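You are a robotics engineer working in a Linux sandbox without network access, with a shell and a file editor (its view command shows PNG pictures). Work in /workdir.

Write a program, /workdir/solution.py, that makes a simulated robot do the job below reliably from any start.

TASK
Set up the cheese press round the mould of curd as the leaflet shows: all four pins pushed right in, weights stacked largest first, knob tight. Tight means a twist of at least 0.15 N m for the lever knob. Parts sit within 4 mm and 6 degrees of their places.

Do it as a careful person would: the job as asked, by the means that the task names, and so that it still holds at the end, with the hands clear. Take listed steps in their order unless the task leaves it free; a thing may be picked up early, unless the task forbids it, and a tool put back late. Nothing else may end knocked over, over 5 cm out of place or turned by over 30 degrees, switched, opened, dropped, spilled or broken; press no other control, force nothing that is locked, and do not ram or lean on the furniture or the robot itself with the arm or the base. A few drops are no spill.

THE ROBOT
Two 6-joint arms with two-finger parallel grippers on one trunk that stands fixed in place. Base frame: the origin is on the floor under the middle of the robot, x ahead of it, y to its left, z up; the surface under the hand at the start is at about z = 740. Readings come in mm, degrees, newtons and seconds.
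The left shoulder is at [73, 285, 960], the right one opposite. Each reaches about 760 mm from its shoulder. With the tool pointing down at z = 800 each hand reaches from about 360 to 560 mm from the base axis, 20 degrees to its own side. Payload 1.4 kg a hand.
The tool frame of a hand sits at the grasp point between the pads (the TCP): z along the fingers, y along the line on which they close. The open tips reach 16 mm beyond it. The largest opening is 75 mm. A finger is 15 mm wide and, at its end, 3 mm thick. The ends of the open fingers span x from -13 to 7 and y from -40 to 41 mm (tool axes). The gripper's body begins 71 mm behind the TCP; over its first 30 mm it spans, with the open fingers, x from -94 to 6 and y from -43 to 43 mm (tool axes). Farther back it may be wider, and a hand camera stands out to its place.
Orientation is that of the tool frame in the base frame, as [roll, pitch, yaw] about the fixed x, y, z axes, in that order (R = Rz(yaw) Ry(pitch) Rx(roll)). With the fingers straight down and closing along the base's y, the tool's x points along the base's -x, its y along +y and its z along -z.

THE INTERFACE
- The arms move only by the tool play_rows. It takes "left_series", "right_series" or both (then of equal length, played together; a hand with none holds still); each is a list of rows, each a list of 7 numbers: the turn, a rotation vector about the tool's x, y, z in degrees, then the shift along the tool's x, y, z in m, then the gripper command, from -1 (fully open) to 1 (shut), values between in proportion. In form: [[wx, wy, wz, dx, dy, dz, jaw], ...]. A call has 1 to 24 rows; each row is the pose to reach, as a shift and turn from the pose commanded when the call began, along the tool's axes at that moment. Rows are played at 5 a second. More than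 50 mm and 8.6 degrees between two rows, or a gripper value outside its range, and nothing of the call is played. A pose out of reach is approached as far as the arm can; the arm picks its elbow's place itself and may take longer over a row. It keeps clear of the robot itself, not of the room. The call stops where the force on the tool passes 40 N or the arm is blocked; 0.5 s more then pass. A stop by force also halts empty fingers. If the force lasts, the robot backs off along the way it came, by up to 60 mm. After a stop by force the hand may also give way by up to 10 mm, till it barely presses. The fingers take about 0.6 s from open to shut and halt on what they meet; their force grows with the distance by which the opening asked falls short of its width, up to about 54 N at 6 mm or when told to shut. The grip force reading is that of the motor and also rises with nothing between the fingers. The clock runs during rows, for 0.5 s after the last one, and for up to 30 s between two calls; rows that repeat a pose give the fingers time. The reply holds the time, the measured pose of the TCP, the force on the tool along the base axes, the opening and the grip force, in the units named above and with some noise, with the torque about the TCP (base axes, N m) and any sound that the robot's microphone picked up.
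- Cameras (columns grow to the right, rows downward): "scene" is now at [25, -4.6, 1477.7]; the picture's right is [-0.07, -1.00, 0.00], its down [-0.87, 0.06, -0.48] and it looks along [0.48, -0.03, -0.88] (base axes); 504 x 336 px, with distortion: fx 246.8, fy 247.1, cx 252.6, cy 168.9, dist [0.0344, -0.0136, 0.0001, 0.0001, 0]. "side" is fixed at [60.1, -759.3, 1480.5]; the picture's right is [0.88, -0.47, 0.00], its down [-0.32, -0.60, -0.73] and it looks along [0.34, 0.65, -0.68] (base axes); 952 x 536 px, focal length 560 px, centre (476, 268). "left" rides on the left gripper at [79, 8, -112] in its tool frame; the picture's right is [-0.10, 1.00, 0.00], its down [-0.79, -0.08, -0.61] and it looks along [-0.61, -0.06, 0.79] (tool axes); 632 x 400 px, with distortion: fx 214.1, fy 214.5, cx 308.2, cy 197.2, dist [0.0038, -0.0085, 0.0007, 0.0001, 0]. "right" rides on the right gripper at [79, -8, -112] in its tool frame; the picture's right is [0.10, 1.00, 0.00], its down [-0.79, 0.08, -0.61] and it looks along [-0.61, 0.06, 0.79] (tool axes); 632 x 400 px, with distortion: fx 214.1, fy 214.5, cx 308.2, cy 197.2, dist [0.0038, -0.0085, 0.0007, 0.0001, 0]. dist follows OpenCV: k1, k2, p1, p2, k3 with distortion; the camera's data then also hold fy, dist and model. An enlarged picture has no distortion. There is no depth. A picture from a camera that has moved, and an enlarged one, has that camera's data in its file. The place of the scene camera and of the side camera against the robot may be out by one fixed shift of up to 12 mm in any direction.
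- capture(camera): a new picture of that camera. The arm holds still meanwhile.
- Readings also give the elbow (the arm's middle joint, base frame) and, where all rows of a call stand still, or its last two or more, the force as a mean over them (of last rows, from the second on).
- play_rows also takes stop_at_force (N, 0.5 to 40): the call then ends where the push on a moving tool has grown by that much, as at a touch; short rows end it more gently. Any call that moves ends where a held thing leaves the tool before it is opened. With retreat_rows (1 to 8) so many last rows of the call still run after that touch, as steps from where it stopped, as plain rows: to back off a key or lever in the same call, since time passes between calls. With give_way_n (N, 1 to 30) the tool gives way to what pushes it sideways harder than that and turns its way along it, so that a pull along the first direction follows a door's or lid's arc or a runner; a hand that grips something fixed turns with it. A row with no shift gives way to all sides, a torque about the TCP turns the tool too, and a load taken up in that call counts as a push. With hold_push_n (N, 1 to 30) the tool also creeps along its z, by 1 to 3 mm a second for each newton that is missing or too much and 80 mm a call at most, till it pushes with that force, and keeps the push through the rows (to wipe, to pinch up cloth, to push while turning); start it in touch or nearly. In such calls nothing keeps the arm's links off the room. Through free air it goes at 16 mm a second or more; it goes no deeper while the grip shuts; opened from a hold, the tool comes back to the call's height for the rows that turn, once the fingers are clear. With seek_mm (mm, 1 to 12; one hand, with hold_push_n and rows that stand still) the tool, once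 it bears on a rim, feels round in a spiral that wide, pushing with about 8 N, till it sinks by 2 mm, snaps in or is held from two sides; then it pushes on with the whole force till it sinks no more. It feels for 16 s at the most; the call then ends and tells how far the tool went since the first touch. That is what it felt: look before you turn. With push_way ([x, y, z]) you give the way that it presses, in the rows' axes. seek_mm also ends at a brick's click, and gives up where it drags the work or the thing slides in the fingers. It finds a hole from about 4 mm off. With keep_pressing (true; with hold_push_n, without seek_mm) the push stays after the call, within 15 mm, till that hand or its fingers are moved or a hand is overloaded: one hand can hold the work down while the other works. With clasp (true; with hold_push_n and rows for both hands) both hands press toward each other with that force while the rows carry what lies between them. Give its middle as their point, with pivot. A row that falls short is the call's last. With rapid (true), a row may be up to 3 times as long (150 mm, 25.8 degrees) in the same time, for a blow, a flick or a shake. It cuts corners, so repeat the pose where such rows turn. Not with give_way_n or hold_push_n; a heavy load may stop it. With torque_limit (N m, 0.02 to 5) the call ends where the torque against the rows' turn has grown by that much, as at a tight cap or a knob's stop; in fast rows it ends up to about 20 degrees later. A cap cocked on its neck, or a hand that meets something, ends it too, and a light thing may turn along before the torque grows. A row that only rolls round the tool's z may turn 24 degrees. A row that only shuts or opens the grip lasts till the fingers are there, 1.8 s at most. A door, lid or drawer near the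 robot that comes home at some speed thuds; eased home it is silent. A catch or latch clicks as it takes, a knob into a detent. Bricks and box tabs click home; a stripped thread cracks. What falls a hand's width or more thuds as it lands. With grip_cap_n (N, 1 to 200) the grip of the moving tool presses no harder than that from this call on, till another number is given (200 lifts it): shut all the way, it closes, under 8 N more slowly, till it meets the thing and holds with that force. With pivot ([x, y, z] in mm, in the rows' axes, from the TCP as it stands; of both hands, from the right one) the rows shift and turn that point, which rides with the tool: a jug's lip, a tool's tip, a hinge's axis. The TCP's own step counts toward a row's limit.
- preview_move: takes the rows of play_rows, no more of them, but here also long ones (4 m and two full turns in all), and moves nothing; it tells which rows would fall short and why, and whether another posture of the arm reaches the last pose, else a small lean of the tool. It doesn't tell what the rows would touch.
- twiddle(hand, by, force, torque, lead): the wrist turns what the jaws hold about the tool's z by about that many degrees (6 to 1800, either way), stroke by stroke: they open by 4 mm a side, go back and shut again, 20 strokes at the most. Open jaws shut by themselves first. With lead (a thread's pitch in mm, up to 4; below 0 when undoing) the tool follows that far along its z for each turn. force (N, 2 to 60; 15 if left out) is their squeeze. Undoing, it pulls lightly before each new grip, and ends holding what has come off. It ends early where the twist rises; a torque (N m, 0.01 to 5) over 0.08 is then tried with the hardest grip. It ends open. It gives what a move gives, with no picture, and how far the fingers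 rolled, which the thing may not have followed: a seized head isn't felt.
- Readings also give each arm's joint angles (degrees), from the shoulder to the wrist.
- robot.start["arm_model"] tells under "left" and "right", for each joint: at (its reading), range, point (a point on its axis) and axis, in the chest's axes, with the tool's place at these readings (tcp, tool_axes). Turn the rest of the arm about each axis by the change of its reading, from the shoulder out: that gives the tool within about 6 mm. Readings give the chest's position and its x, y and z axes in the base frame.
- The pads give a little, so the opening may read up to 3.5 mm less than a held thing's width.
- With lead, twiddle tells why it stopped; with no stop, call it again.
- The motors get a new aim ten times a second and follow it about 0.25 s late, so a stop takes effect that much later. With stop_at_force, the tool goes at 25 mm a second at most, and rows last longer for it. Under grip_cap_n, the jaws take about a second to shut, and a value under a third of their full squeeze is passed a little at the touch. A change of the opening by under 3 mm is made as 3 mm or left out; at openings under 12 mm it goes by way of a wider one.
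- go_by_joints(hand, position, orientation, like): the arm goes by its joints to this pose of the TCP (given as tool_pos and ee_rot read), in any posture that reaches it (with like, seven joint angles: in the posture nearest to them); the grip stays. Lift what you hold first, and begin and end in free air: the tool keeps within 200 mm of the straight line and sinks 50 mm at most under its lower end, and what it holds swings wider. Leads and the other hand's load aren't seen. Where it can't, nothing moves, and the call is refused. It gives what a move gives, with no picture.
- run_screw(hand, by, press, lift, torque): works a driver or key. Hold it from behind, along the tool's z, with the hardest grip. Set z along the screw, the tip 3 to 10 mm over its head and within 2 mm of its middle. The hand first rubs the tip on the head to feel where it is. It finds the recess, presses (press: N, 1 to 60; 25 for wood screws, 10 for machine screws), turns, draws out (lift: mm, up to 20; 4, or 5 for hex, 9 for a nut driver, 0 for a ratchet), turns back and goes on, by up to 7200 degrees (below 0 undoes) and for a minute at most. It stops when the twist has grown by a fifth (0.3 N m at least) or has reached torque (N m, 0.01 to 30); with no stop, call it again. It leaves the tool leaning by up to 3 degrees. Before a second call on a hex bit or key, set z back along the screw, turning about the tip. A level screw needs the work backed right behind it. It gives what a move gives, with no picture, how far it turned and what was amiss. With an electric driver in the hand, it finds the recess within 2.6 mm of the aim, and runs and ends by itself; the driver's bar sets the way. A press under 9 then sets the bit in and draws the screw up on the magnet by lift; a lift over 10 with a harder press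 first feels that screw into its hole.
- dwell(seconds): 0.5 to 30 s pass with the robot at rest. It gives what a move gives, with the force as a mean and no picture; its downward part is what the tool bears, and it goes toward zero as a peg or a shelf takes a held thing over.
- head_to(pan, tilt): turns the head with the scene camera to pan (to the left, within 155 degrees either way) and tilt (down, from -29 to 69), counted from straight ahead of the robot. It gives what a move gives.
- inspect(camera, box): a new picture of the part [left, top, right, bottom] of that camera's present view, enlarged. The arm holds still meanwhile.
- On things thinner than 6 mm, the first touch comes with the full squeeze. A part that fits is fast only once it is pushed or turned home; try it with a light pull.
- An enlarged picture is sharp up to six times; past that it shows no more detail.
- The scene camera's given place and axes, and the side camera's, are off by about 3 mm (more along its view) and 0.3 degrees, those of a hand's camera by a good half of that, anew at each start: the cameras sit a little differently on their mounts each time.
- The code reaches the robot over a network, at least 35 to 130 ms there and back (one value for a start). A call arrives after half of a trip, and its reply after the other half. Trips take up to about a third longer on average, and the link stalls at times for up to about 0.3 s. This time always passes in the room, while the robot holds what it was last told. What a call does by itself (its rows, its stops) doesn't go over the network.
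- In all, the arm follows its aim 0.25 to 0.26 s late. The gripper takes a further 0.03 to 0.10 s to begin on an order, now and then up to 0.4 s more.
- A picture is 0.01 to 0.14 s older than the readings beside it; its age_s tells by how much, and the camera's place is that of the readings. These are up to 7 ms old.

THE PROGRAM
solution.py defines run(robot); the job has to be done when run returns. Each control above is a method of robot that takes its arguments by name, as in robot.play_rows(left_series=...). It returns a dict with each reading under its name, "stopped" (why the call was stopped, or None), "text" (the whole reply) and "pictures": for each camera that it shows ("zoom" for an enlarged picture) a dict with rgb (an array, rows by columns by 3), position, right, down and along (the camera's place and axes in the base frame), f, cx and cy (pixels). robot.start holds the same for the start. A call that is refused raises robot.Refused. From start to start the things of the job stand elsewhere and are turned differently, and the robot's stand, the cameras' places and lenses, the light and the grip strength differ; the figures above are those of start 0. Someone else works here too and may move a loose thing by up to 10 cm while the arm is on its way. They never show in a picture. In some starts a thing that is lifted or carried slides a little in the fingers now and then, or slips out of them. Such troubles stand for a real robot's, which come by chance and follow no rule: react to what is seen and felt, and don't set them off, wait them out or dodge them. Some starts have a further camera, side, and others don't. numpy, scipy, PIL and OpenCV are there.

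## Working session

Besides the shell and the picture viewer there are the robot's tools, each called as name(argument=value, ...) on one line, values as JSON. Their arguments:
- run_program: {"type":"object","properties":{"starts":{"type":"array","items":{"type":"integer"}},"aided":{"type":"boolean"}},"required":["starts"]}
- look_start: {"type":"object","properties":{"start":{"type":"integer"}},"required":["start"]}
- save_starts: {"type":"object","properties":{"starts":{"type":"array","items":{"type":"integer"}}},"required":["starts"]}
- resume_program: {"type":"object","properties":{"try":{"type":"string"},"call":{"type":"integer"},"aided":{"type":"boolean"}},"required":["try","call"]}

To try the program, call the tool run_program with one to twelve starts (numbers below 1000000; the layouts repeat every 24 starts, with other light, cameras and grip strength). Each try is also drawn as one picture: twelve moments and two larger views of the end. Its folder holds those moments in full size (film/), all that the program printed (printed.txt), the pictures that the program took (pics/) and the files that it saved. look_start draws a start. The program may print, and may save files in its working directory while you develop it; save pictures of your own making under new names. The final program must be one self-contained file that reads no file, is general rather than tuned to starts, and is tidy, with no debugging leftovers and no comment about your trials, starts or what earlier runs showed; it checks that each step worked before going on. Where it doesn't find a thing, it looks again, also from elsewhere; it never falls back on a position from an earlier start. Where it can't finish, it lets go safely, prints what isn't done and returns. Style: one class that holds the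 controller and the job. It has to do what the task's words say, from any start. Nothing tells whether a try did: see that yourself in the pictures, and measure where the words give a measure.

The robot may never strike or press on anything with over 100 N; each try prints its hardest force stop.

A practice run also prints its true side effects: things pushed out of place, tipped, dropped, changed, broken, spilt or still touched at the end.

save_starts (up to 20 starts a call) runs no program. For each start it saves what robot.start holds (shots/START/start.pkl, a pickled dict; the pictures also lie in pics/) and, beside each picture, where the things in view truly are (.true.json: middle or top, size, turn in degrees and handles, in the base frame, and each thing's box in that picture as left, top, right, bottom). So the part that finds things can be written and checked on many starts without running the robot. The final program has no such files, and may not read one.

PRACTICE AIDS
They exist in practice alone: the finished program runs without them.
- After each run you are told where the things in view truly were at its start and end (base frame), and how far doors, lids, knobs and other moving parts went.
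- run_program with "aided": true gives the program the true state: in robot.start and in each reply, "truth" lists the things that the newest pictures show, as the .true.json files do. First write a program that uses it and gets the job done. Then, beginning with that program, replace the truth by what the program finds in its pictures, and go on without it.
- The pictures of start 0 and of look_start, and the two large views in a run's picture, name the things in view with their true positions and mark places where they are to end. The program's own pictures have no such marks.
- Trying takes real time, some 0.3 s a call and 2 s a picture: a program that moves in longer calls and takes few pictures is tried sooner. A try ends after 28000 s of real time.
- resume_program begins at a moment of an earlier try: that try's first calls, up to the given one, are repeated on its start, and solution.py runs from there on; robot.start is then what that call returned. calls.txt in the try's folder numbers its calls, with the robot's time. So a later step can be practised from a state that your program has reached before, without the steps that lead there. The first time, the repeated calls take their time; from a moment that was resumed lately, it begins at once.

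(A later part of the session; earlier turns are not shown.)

View /workdir/runs/049_start159/film.png

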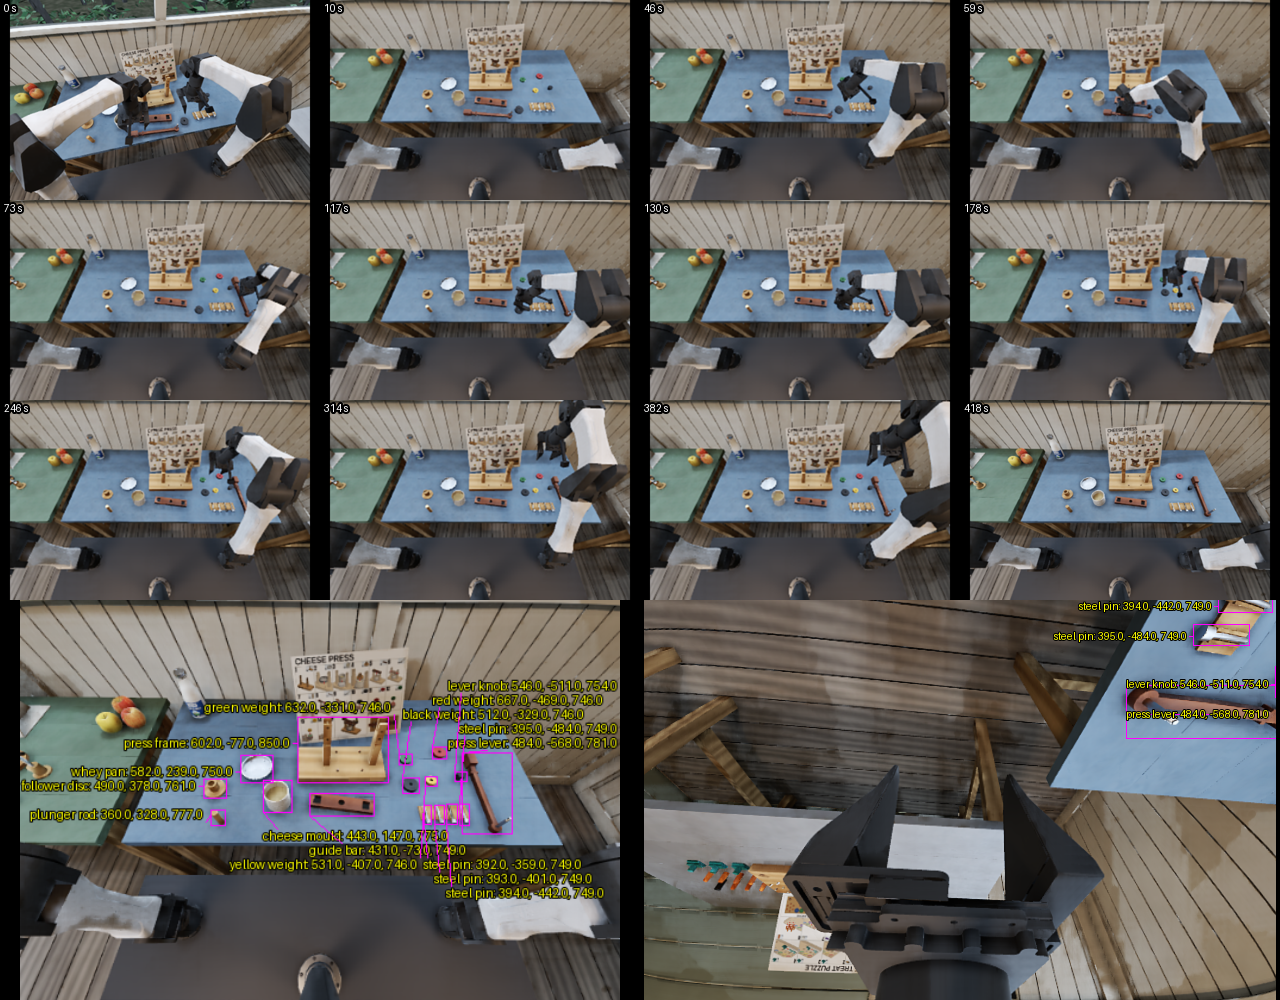

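```bash
cd /workdir/src; wc -l *.py | tail -80; cat h_job.py
```

```text
   239 a_geom.py
    92 b_parts.py
   208 c_vision.py
   145 d_arm.py
   443 e_plan.py
   205 f_search.py
   346 g_control.py
   515 h_job.py
  2193 total

    def head_view(self, points=None):
        """A picture from the head, enlarged round the points if any are given."""
        if points is None:
            view = self.head = make_view(self.robot.capture(camera="scene")["pictures"]["scene"])
        else:
            box = zoom_box(self.head, points, 1 / 6)
            view = make_view(self.robot.inspect(camera="scene", box=box)["pictures"]["zoom"])
        return copy_at(view, self.head_fault @ view.pose)

    def table_views(self):
        """Pictures of the whole table from the head, with the arms out of the way."""
        for arm in self.arms:
            self.park(arm)
        self.note(self.robot.head_to(pan=0, tilt=60))
        return [self.head_view()] + [self.head_view(list(itertools.product((200, 800), (y - 250, y + 250), [TABLE])))
                                     for y in (-480, 480, 0)]

    def align_head(self, views, shifts, free_things=()):
        """Corrects the head camera's place by the known things in its pictures."""
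        before = views[0].pose
        fit(views[1:], [thing for thing in self.things if thing.kind not in UNMODELLED],
            [freedom(views, before[:3, 3], (0.3, 0.3, 0), shifts)]
            + [freedom([thing], thing.pose[:3, 3], (0, 0, 3), (20, 20, 0)) for thing in free_things], widths=(4, 4, 2.5, 2.5))
        self.head_fault = views[0].pose @ inverse(before) @ self.head_fault

    def add_part(self, name, kind, place):
        self.parts[name] = Record(name=name, kind=kind, form=SHAPES[kind], pose=place, lost=place is None,
                                  mounted=False, askew=False, mishaps=0, refuted=[])

    def survey(self):
        """Finds the table and all that stands on it."""
        self.parts, self.fixtures[1:] = {}, [Record(kind="unseen", form=SHAPES["unseen"], pose=pose())]
        views = self.table_views()
        self.fixtures.pop()
        self.table = table_top(views)
        for kind in ("frame", "leaflet", "lever", "bar", "full rack", "pan", "mould", "follower", *WEIGHTS, "plunger", "knob"):
            finds = search(views, kind, self.things, self.table)
            place = finds[0].pose if finds and finds[0].score > (0.2 if kind == "leaflet" else SURE) else None
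            if kind in MASS:
                self.add_part(kind, kind, place)
            elif place is not None:
                self.fixtures.append(Record(kind=kind, form=SHAPES[kind], pose=place))
        self.align_head(views, (0, 0, 8), self.things)
        if not any(part.lost for part in self.parts.values()):
            self.fixtures += strangers(views, self.things, self.table)
        rack = next((thing for thing in self.fixtures if thing.kind == "full rack"), None)
        places = sorted([rack.pose @ place for place in RACK_PLACES], key=lambda place: place[0, 3]) if rack else [None] * 4
        for index, place in enumerate(places):
            self.add_part(f"pin{index}", "pin", place)
        if rack:
            rack.kind, rack.form = "rack", SHAPES["rack"]
        self.rack = [rack, *(part for part in self.parts.values() if part.kind == "pin")] if rack else []

    def unrack(self, part):
        self.rack = [thing for thing in self.rack if thing is not part]

    def sightings(self):
        """Pictures of the table from the head and then from a raised hand at several places.

        Each set comes with the hands that hide things in it, and with the means to enlarge a part of it.
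        """
        views = self.table_views()
        self.align_head(views, 3)
        yield views, [], self.head_view
        for arm in self.arms:
            for x, y, heading in ((300, 150, 0), (590, 380, -50), (330, 480, -10), (280, -20, 0)):
                with contextlib.suppress(Trouble):
                    self.make_room(arm)
                    self.travel(arm, aim((x, arm.side * y, 1000), arm.side * heading, 20))
                    yield *self.look(arm), functools.partial(self.hand_view, arm)

    def search_seat(self, part):
        """Looks from the head whether a part is in its seat or on the way into it."""
        target, press, known = seat_of(part.name, self.parts), self.press_parts(), self.others(part)
        view = self.head_view(target.goals[0][:3, 3] + 130 * np.vstack([np.eye(3), -np.eye(3)]))
        fit([view], press, [freedom([view], press[0].pose[:3, 3], 0.3, 4)], rough=1, widths=(6, 3))
        image = evidence(view, part.form, known, self.table)
        return [judge(view, image, copy_at(part, shifted(target.goals[0], -short * target.way)), known, 1.0, 1.5)
                for short in np.arange(0, target.depth, 6)]

    def find(self, part):
        """Searches for a part from one place after another, and looks closely at whatever may be it."""
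        finds, part.lost = [], True
        self.unrack(part)

        def merit(found):
            off = 0 if part.pose is None else apart(found.pose, part.pose)[0]
            return found.score - max(off - 150, 0) / 2000 - 0.15 * sum(lies_alike(found, place) for place in part.refuted)

        for views, hands, enlarge in self.sightings():
            known, spots = self.others(part) + hands, []
            if not hands and self.parts["frame"].mounted and part.kind != "frame":
                finds += self.search_seat(part)
            for hint in sorted(search(views, part.kind, known, self.table, True), key=merit, reverse=True):
                spot = carry(hint.pose, part.form.centre)
                if max(map(merit, finds), default=0) > CERTAIN or hint.score < 0.15 or len(spots) == 5:
                    break
                if all(np.linalg.norm(spot - other) > 45 for other in spots):
                    spots.append(spot)
                    closer = enlarge(spot + (part.form.radius + 15) * np.vstack([np.eye(3), -np.eye(3)]))
                    finds += search([closer], part.kind, known, self.table, True)
            if max(map(merit, finds), default=0) > SURE:
                break
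        if max(map(merit, finds), default=0) < 0.7 * SURE:
            raise Trouble(f"the {part.kind} is nowhere to be seen")
        part.pose, part.lost = max(finds, key=merit).pose, False
        part.askew = apart(part.pose, resting(part.kind, part.pose[:3, 3], bearing(part.pose[:, 0]))) > (1, 1)

    @staticmethod
    def doubt(part, words):
        """Gives a step up and has its part searched for anew, with less trust in the place where it seemed to be."""
        part.lost = True
        part.refuted.append(part.pose)
        raise Trouble(words)

    # ---- handling a part

    def make_room(self, arm):
        for other in self.arms:
            if other is not arm:
                self.park(other)

    def load(self, arm, part=None, share=1.0):
        """Tells the controller what weight the hand bears."""
        mass = share * MASS[part.kind] if part else 0.0
        arm.drag.cov[12], arm.drag.cov[:, 12] = 0, 0
        arm.drag.mean[12], arm.drag.cov[12, 12] = mass, (0.3 * mass) ** 2
        if part:
            arm.centre = carry(arm.in_hand, MASS_CENTRE.get(part.kind, part.form.centre))

    def grip(self, part, plan):
        """Goes to a part, looks where it truly lies, and shuts the jaws on it."""
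        arm, expected = plan.arm, part.pose
        least = SHOWN.get(part.kind, 0.4) * (0.55 if any(lies_alike(part, place) for place in part.refuted) else 1)
        self.make_room(arm)
        self.travel(arm, shifted(part.pose @ plan.grasp, -HOVER * plan.way), plan.opening)
        for height in (0.45 * HOVER, 0):
            self.look(arm, part, seated=plan.seated)
            if part.support < least and not plan.seated:
                self.look(arm, part, [surroundings(part, part.form.centre)])
            if part.support < least:
                part.pose = expected
                self.doubt(part, f"the {part.kind} is not where it was")
            self.approach(arm, shifted(part.pose @ plan.grasp, -height * plan.way), plan.way, 5 if height else 1.5)
        self.set_jaws(arm, 0, grip_cap_n=200)
        if not -4.5 < arm.opening - plan.width < 3:
            self.set_jaws(arm, plan.opening)
            self.back_off(arm, -HOVER * plan.way)
            part.lost = part.mishaps > 0
            raise Trouble(f"the {part.kind} did not come between the pads")
        self.unrack(part)
        arm.held, arm.in_hand, arm.width, part.askew = part, inverse(plan.grasp), plan.width, False
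        self.load(arm, part)

    def check_hold(self, arm, focus=None, spots=()):
        """Looks how the held part sits in the fingers."""
        self.look(arm, focus, spots)
        if arm.held.support < max(0.7 * SHOWN.get(arm.held.kind, 0), 0.24):
            raise Trouble(f"the {arm.held.kind} is not seen in the hand")

    def take(self, part, plan):
        self.grip(part, plan)
        self.back_off(plan.arm, HOVER * Z)
        self.check_hold(plan.arm)

    def let_go(self, arm, away, opening=None):
        """Hands the weight over to what the part rests on, opens the jaws and backs away."""
        self.load(arm)
        self.rest(arm, 2)
        arm.held = None
        self.set_jaws(arm, opening or arm.width + 12)
        self.back_off(arm, away)

    def lay(self, arm, goal):
        """Sets the held part down on the table."""
        part = arm.held
        self.travel(arm, shifted(goal, 30 * Z) @ inverse(arm.in_hand))
        self.check_hold(arm)
        self.approach(arm, shifted(goal, 4 * Z) @ inverse(arm.in_hand), -Z, 3)
        self.plunge(arm, -8 * Z)
        self.let_go(arm, HOVER * (Z if goal[2, 2] > 0.99 else -self.tool(arm)[:3, 2]))
        part.pose = goal

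    def set_upright(self, part):
        """Stands a toppled part up again, in as many goes as that takes."""
        for room in (*ROOMS, *ROOMS):
            spots = free_spots(part, self.others(part), self.on_table, room) if toppled(part) else ()
            plan = len(spots) and best_righting(self.arms, part, self.others(part), spots)
            if plan:
                self.take(part, plan)
                self.lay(plan.arm, plan.goal)
                self.find(part)
        if toppled(part):
            self.doubt(part, f"the {part.kind} can't be stood up")

    def on_table(self, points):
        return within(self.table, points, 25) & (points[..., 0] > 200)

    # ---- the frame

    def haul(self, frame, plan):
        """Lifts the frame just clear of the table and takes it through the plan."""
        arm, before = plan.arm, frame.pose
        self.grip(frame, plan)
        change = frame.pose @ inverse(before)
        tools = [shifted(between(change @ place, place, min(k / 4, 1)), 12 * Z) @ plan.grasp
                 for k, place in enumerate(plan.places)]
        tools = [self.tool(arm), tools[0], *tools]
        for first in range(0, len(tools) - 1, 5):
            path = np.vstack([line(arm, a, b, 15) for a, b in zip(tools[first:], tools[first + 1:first + 6])])
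            if self.drive(arm, path, free=False)["stopped"]:
                frame.mishaps += 1
                break
        else:
            self.slide(arm, shifted(tools[-1], -16 * Z), free=False)
        self.leave_frame(arm)

    def leave_frame(self, arm):
        frame = arm.held
        self.let_go(arm, -HOVER * self.tool(arm)[:3, 2], 70)
        frame.pose = resting("frame", frame.pose[:3, 3], bearing(frame.pose[:, 0]))
        self.look(arm, frame, width=2.5)
        if frame.support < 0.3:
            self.find(frame)

    def move_aside(self, part, stand):
        """Lays a part out of the frame's way, where it can later be taken to its seat; tells whether that could be done."""
        self.set_upright(part)
        frame = self.parts["frame"]
        there = copy_at(frame, stand.pose)
        target = seat_of(part.name, {**self.parts, "frame": there}) if part.kind in ("bar", "lever") else None
        taken = [*self.others(part), there, *[copy_at(frame, place) for place in stand.way[::3]]]
        for room in ROOMS:
            spots = free_spots(part, taken, self.on_table, room)
            plan = best_relay(self.arms, part, target, self.others(part), spots, self.others(part, frame) + [there])
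            if plan:
                self.take(part, plan)
                self.lay(plan.arm, plan.goal)
                return True
        return False

    def place_frame(self, frame):
        """Stands the frame with its front to the robot where the hands reach all of it, clearing the way first."""
        movable = set(MASS) - {"pin"}
        for _ in range(16):
            stand = best_stand(self.arms, frame, self.others(frame), movable)
            if not stand:
                break
            length, angle = apart(frame.pose, stand.pose)
            if length < 14 and angle < 5:
                frame.mounted = True
                return
            blocking = stand.blocking or [
                part for part in self.parts.values() if part.kind in movable and part is not frame
                and screened(self.arms, part, self.others(part, frame), copy_at(frame, stand.pose))]
            if not blocking:
                plan = best_haul(self.arms, frame, stand.pose, self.others(frame))
                if not plan:
                    break
                self.haul(frame, plan)
            elif not any(self.move_aside(part, stand) for part in blocking):
                movable.remove(max(blocking, key=lambda part: part.form.radius).kind)
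        raise Trouble("the frame can't be brought within reach")

    # ---- fitting a part

    def aim_at(self, part, goal):
        """A part's seat as it now is, with the one of its poses that is nearest to the goal."""
        target = seat_of(part.name, self.parts)
        target.goal = min(target.goals, key=lambda place: apart(place, goal)[1])
        target.across = np.linalg.svd(target.way[None])[2][1:]
        target.leads = np.array(LEADS.get(part.kind, [(0, 0, 0)]), float)
        level = part.kind == "pin"
        target.run = unit(target.way - 0.45 * level * Z)  # a pin comes down to its hole, over the bar's edge
        target.slack = 7.0 if level else 3.0
        return target

    @staticmethod
    def short_of(part, target):
        """How far a part still has to go into its seat."""
        return ((carry(target.goal, target.leads) - carry(part.pose, target.leads)) @ target.way).max()

    @staticmethod
    def tool_for(arm, target, short, aside=(0, 0)):
        return shifted(target.goal, aside @ target.across - short * target.way) @ inverse(arm.in_hand)

    def rub(self, arm, target, short, middle, size, force, phase=0.0, drag=0.4):
        """Presses the held part lightly on the rim and rubs it round in a spiral, so that it drops in where it fits."""
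        out = np.sqrt(np.linspace(0, 1, 22))
        angle = 5 * np.pi * out + phase
        offsets = middle + size * out[:, None] * np.c_[np.cos(angle), np.sin(angle)]
        tools = np.array([self.tool_for(arm, target, short, aside) for aside in offsets])
        forces = force * (target.way + drag * unit(np.gradient(offsets, axis=0)) @ target.across)
        self.drive(arm, angles_for(arm, tools), (forces, carry(arm.in_hand, target.leads).mean(0)), free=False)

    def feed(self, arm, target, aside):
        """Takes the held part on into its seat, wriggling it where it sticks; gives how far it is short then."""
        short, wriggles = self.short_of(arm.held, target), 0
        grip = dict(grip_cap_n=SOFT_GRIP) if arm.held.kind == "pin" else {}
        while True:
            wanted = short - 20 if short > 22 else -1 - target.slack
            self.slide(arm, self.tool_for(arm, target, wanted, aside), 5, free=False, **grip)
            short, last = self.short_of(arm.held, target), short
            if wanted < 0 and short < target.slack or last - short < 2.5 and wriggles == 3:
                return short
            if last - short < 2.5:
                wriggles += 1
                self.rub(arm, target, short - 3, aside, 1.5 + 0.7 * wriggles, 1.5 + 0.5 * wriggles, 2.0 * wriggles)
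                short = self.short_of(arm.held, target)

    def line_up(self, arm, goal):
        """Holds the part just before its seat and looks closely at both."""
        part, target = arm.held, self.aim_at(arm.held, goal)
        self.run_up(arm, self.tool_for(arm, target, target.depth + 2 * target.slack), target.run)
        self.check_hold(arm, spots=[surroundings(part, lead) for lead in target.leads])
        return self.aim_at(part, goal)

    def draw_out(self, arm, target, room):
        """Takes the held part back out of its seat, and grips it hard again."""
        self.slide(arm, self.tool_for(arm, target, target.depth + room), 6, free=False)
        self.rest(arm, 2, grip_cap_n=200)

    def insert(self, arm, goal):
        """Takes the held part to its seat and into it, feeling round about where it meets the rim."""
        part, frame = arm.held, self.parts["frame"]
        target = self.aim_at(part, goal)
        self.travel(arm, self.tool_for(arm, target, target.depth + 25))
        self.check_hold(arm, None if part.kind in HIDING else frame)
        for count, aside in enumerate(PECKS):
            target = self.line_up(arm, goal)
            inside = max(target.depth - 4, 1.5)
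            self.approach(arm, self.tool_for(arm, target, target.depth + GATE, aside), target.run, 0.7,
                          carry(arm.in_hand, target.leads), 2)
            self.plunge(arm, target.way * (self.short_of(part, target) - max(target.depth - 7, -2)))
            for phase in (0, np.pi):
                if self.short_of(part, target) > inside:
                    self.rub(arm, target, target.depth - 1, aside, 2.5 + 0.2 * count, 2.0, phase + count)
            if self.short_of(part, target) < inside and self.feed(arm, target, aside) < target.slack:
                return target
            self.draw_out(arm, target, target.slack + 2)
        raise Trouble(f"the {part.kind} does not go in")

    def carry_plan(self, part):
        """How to take a part to its seat; it is first laid elsewhere if it can't well get there as it lies."""
        target = seat_of(part.name, self.parts)
        self.set_upright(part)
        plan = best_carry(self.arms, part, target, self.others(part))
        for room in () if in_seat(part, target) else ROOMS:
            if not plan or plan.cost > 7 + part.mishaps:
                spots = free_spots(part, self.others(part), self.on_table, room)
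                relay = best_relay(self.arms, part, target, self.others(part), spots)
                if relay and (not plan or relay.cost + 2 < plan.cost):
                    self.take(part, relay)
                    self.lay(relay.arm, relay.goal)
                    plan = best_carry(self.arms, part, target, self.others(part))
        if not plan:
            self.doubt(part, f"no hand can take the {part.kind} to its place")
        return plan

    def push_home(self, arm, target):
        """Lets go of a pin and pushes it right in with the shut fingers."""
        home = shifted(target.goal @ inverse(arm.in_hand), -4 * target.way)
        self.let_go(arm, -30 * target.way)
        self.set_jaws(arm, 0)
        self.slide(arm, home, 5, free=False)
        self.back_off(arm, -30 * target.way)
        self.back_off(arm, 60 * Z - 15 * target.way)

    def leave_seated(self, arm, target):
        """Lets go of a part in its seat and looks how it sits there, a second time from farther off if it seems amiss."""
        part = arm.held
        if part.kind == "pin":
            self.push_home(arm, target)
        else:
            self.let_go(arm, -(target.depth + 25) * target.way)
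        for again in (False, True):
            if again:
                self.withdraw(arm)
            part.pose = target.goal = self.aim_at(part, target.goal).goal
            self.look(arm, part, [surroundings(part, part.form.centre)] if part.form.radius < 45 else (), seated=True)
            if part.support > 0.25 and self.sits_right(part):
                return
        if part.support <= 0.25:
            self.find(part)

    def sits_right(self, part):
        target = self.aim_at(part, part.pose)
        off = np.linalg.norm(carry(part.pose, part.form.centre) - carry(target.goal, part.form.centre))
        return self.short_of(part, target) < 4 and off < 4.5 and angle_between(part.pose[:3, 2], target.goal[:3, 2]) < 6

    def mount(self, part):
        """Takes a part to its seat; one that is in it but not right in is seated anew."""
        if not self.sits_right(part):
            plan = self.carry_plan(part)
            if plan.seated:
                self.grip(part, plan)
                self.draw_out(plan.arm, self.aim_at(part, plan.goal), 25)
            else:
                self.take(part, plan)
            target = self.insert(plan.arm, plan.goal)
            if part.kind == "knob":
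                self.start_thread(plan.arm)
            self.leave_seated(plan.arm, target)
        if not self.sits_right(part):
            raise Trouble(f"the {part.kind} is not right in its place")
        part.pose, part.mounted = self.aim_at(part, part.pose).goal, True

    # ---- the knob

    def start_thread(self, arm):
        """Turns the knob a little as it is held, pressing it lightly on the thread."""
        tool, centre = self.tool(arm), arm.held.pose[:3, 3]
        path = angles_for(arm, np.array([about(centre, -Z * angle) @ tool for angle in range(0, 31, 5)]))
        self.drive(arm, path[:np.argmin(np.r_[leeway(arm, path) > 5, False]) or 1], (-2 * Z, PAD), free=False)

    def look_at_knob(self, arm):
        """Finds the knob's height on the spindle anew; gives how far it still stands above the weights."""
        knob = self.parts["knob"]
        self.look(arm, knob, [surroundings(knob, knob.form.centre)], seated=True)
        lever = self.parts["lever"].pose
        local = inverse(lever) @ knob.pose
        height = np.clip(local[2, 3], THREAD_END, THREAD_START)
        knob.pose = lever @ upright((SPINDLE, 0, height), bearing(local[:, 0]))
        return local[2, 3] - THREAD_END

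    def tighten(self, knob):
        """Screws the knob down stroke by stroke, till it is seen on the weights and twice resists a fresh grip."""
        stroke = best_stroke(self.arms, knob, self.others(knob))
        if not stroke:
            raise Trouble("no hand can turn the knob")
        arm, resisted = stroke.arm, 0
        self.make_room(arm)
        self.travel(arm, pose(knob.pose[:3, 3] + 30 * Z) @ stroke.tools[0], KNOB_OPENING)
        for count in range(60):
            if resisted or count % 4 == 0:
                gap = self.look_at_knob(arm)
                if resisted >= 2 and gap < 4:
                    return
                self.slide(arm, pose(knob.pose[:3, 3]) @ stroke.tools[0])
            path = angles_for(arm, pose(knob.pose[:3, 3]) @ stroke.tools)
            self.set_jaws(arm, 0, grip_cap_n=20)
            if arm.opening < 26:
                raise Trouble("the knob did not come between the pads")
            stopped = self.drive(arm, path, free=False, torque_limit=TIGHT)["stopped"]
            resisted = resisted + 1 if "torque" in str(stopped) else 0
            self.set_jaws(arm, KNOB_OPENING)
            self.drive(arm, path[np.linalg.norm(path - self.angles(arm), axis=1).argmin()::-1])
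        raise Trouble("the knob does not get tight")

    # ---- the whole job

    def put_aside(self, arm):
        """Lays what a hand holds on a free spot of the table."""
        part = arm.held
        target = self.aim_at(part, part.pose)
        if in_seat(part, target):
            self.draw_out(arm, target, 25)
        else:
            self.withdraw(arm)
        self.look(arm)
        for room in ROOMS:
            goal = best_spot(arm, self.others(part), free_spots(part, self.others(part), self.on_table, room))
            if goal is not None:
                return self.lay(arm, goal)
        raise Trouble(f"there is no room to lay the {part.kind} down")

    def free_hands(self):
        for arm in self.arms:
            if arm.held and arm.held.kind == "frame":
                self.leave_frame(arm)
            elif arm.held:
                self.put_aside(arm)
            elif not self.parked(arm):
                self.set_jaws(arm, arm.opening + 14 * (arm.jaw == 1))
                self.withdraw(arm)

    def persist(self, step, *parts):
        """Does a step, freeing the hands and taking it up anew when it goes wrong; tells whether it got done."""
        for count in range(ATTEMPTS):
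            try:
                if count:
                    self.free_hands()
                for part in self.parts.values() if parts else ():
                    if part.lost:
                        self.find(part)
                step(*parts)
                return True
            except (Trouble, self.robot.Refused, np.linalg.LinAlgError) as trouble:
                print(f"Mishap: {trouble}.")
                for part in parts:
                    part.mishaps += 1
        return False

    def stand_clear(self):
        self.free_hands()
        for arm in self.arms:
            self.park(arm)

    def work(self):
        """Does the leaflet's steps in their order, and says what is left undone."""
        todo = {"standing the frame": (self.place_frame, "frame"),
                **{f"fitting the {name}": (self.mount, name) for name in ORDER},
                "tightening the knob": (self.tighten, "knob")}
        if self.persist(self.survey):
            for words, (step, name) in list(todo.items()):
                if not self.persist(step, self.parts[name]):
                    break
                del todo[words]
        undone = list(todo) + ([] if self.persist(self.stand_clear) else ["taking the hands clear"])
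        print(f"Not done: {', '.join(undone)}." if undone else "The cheese press is set up.")


def run(robot):
    CheesePress(robot).work()
```

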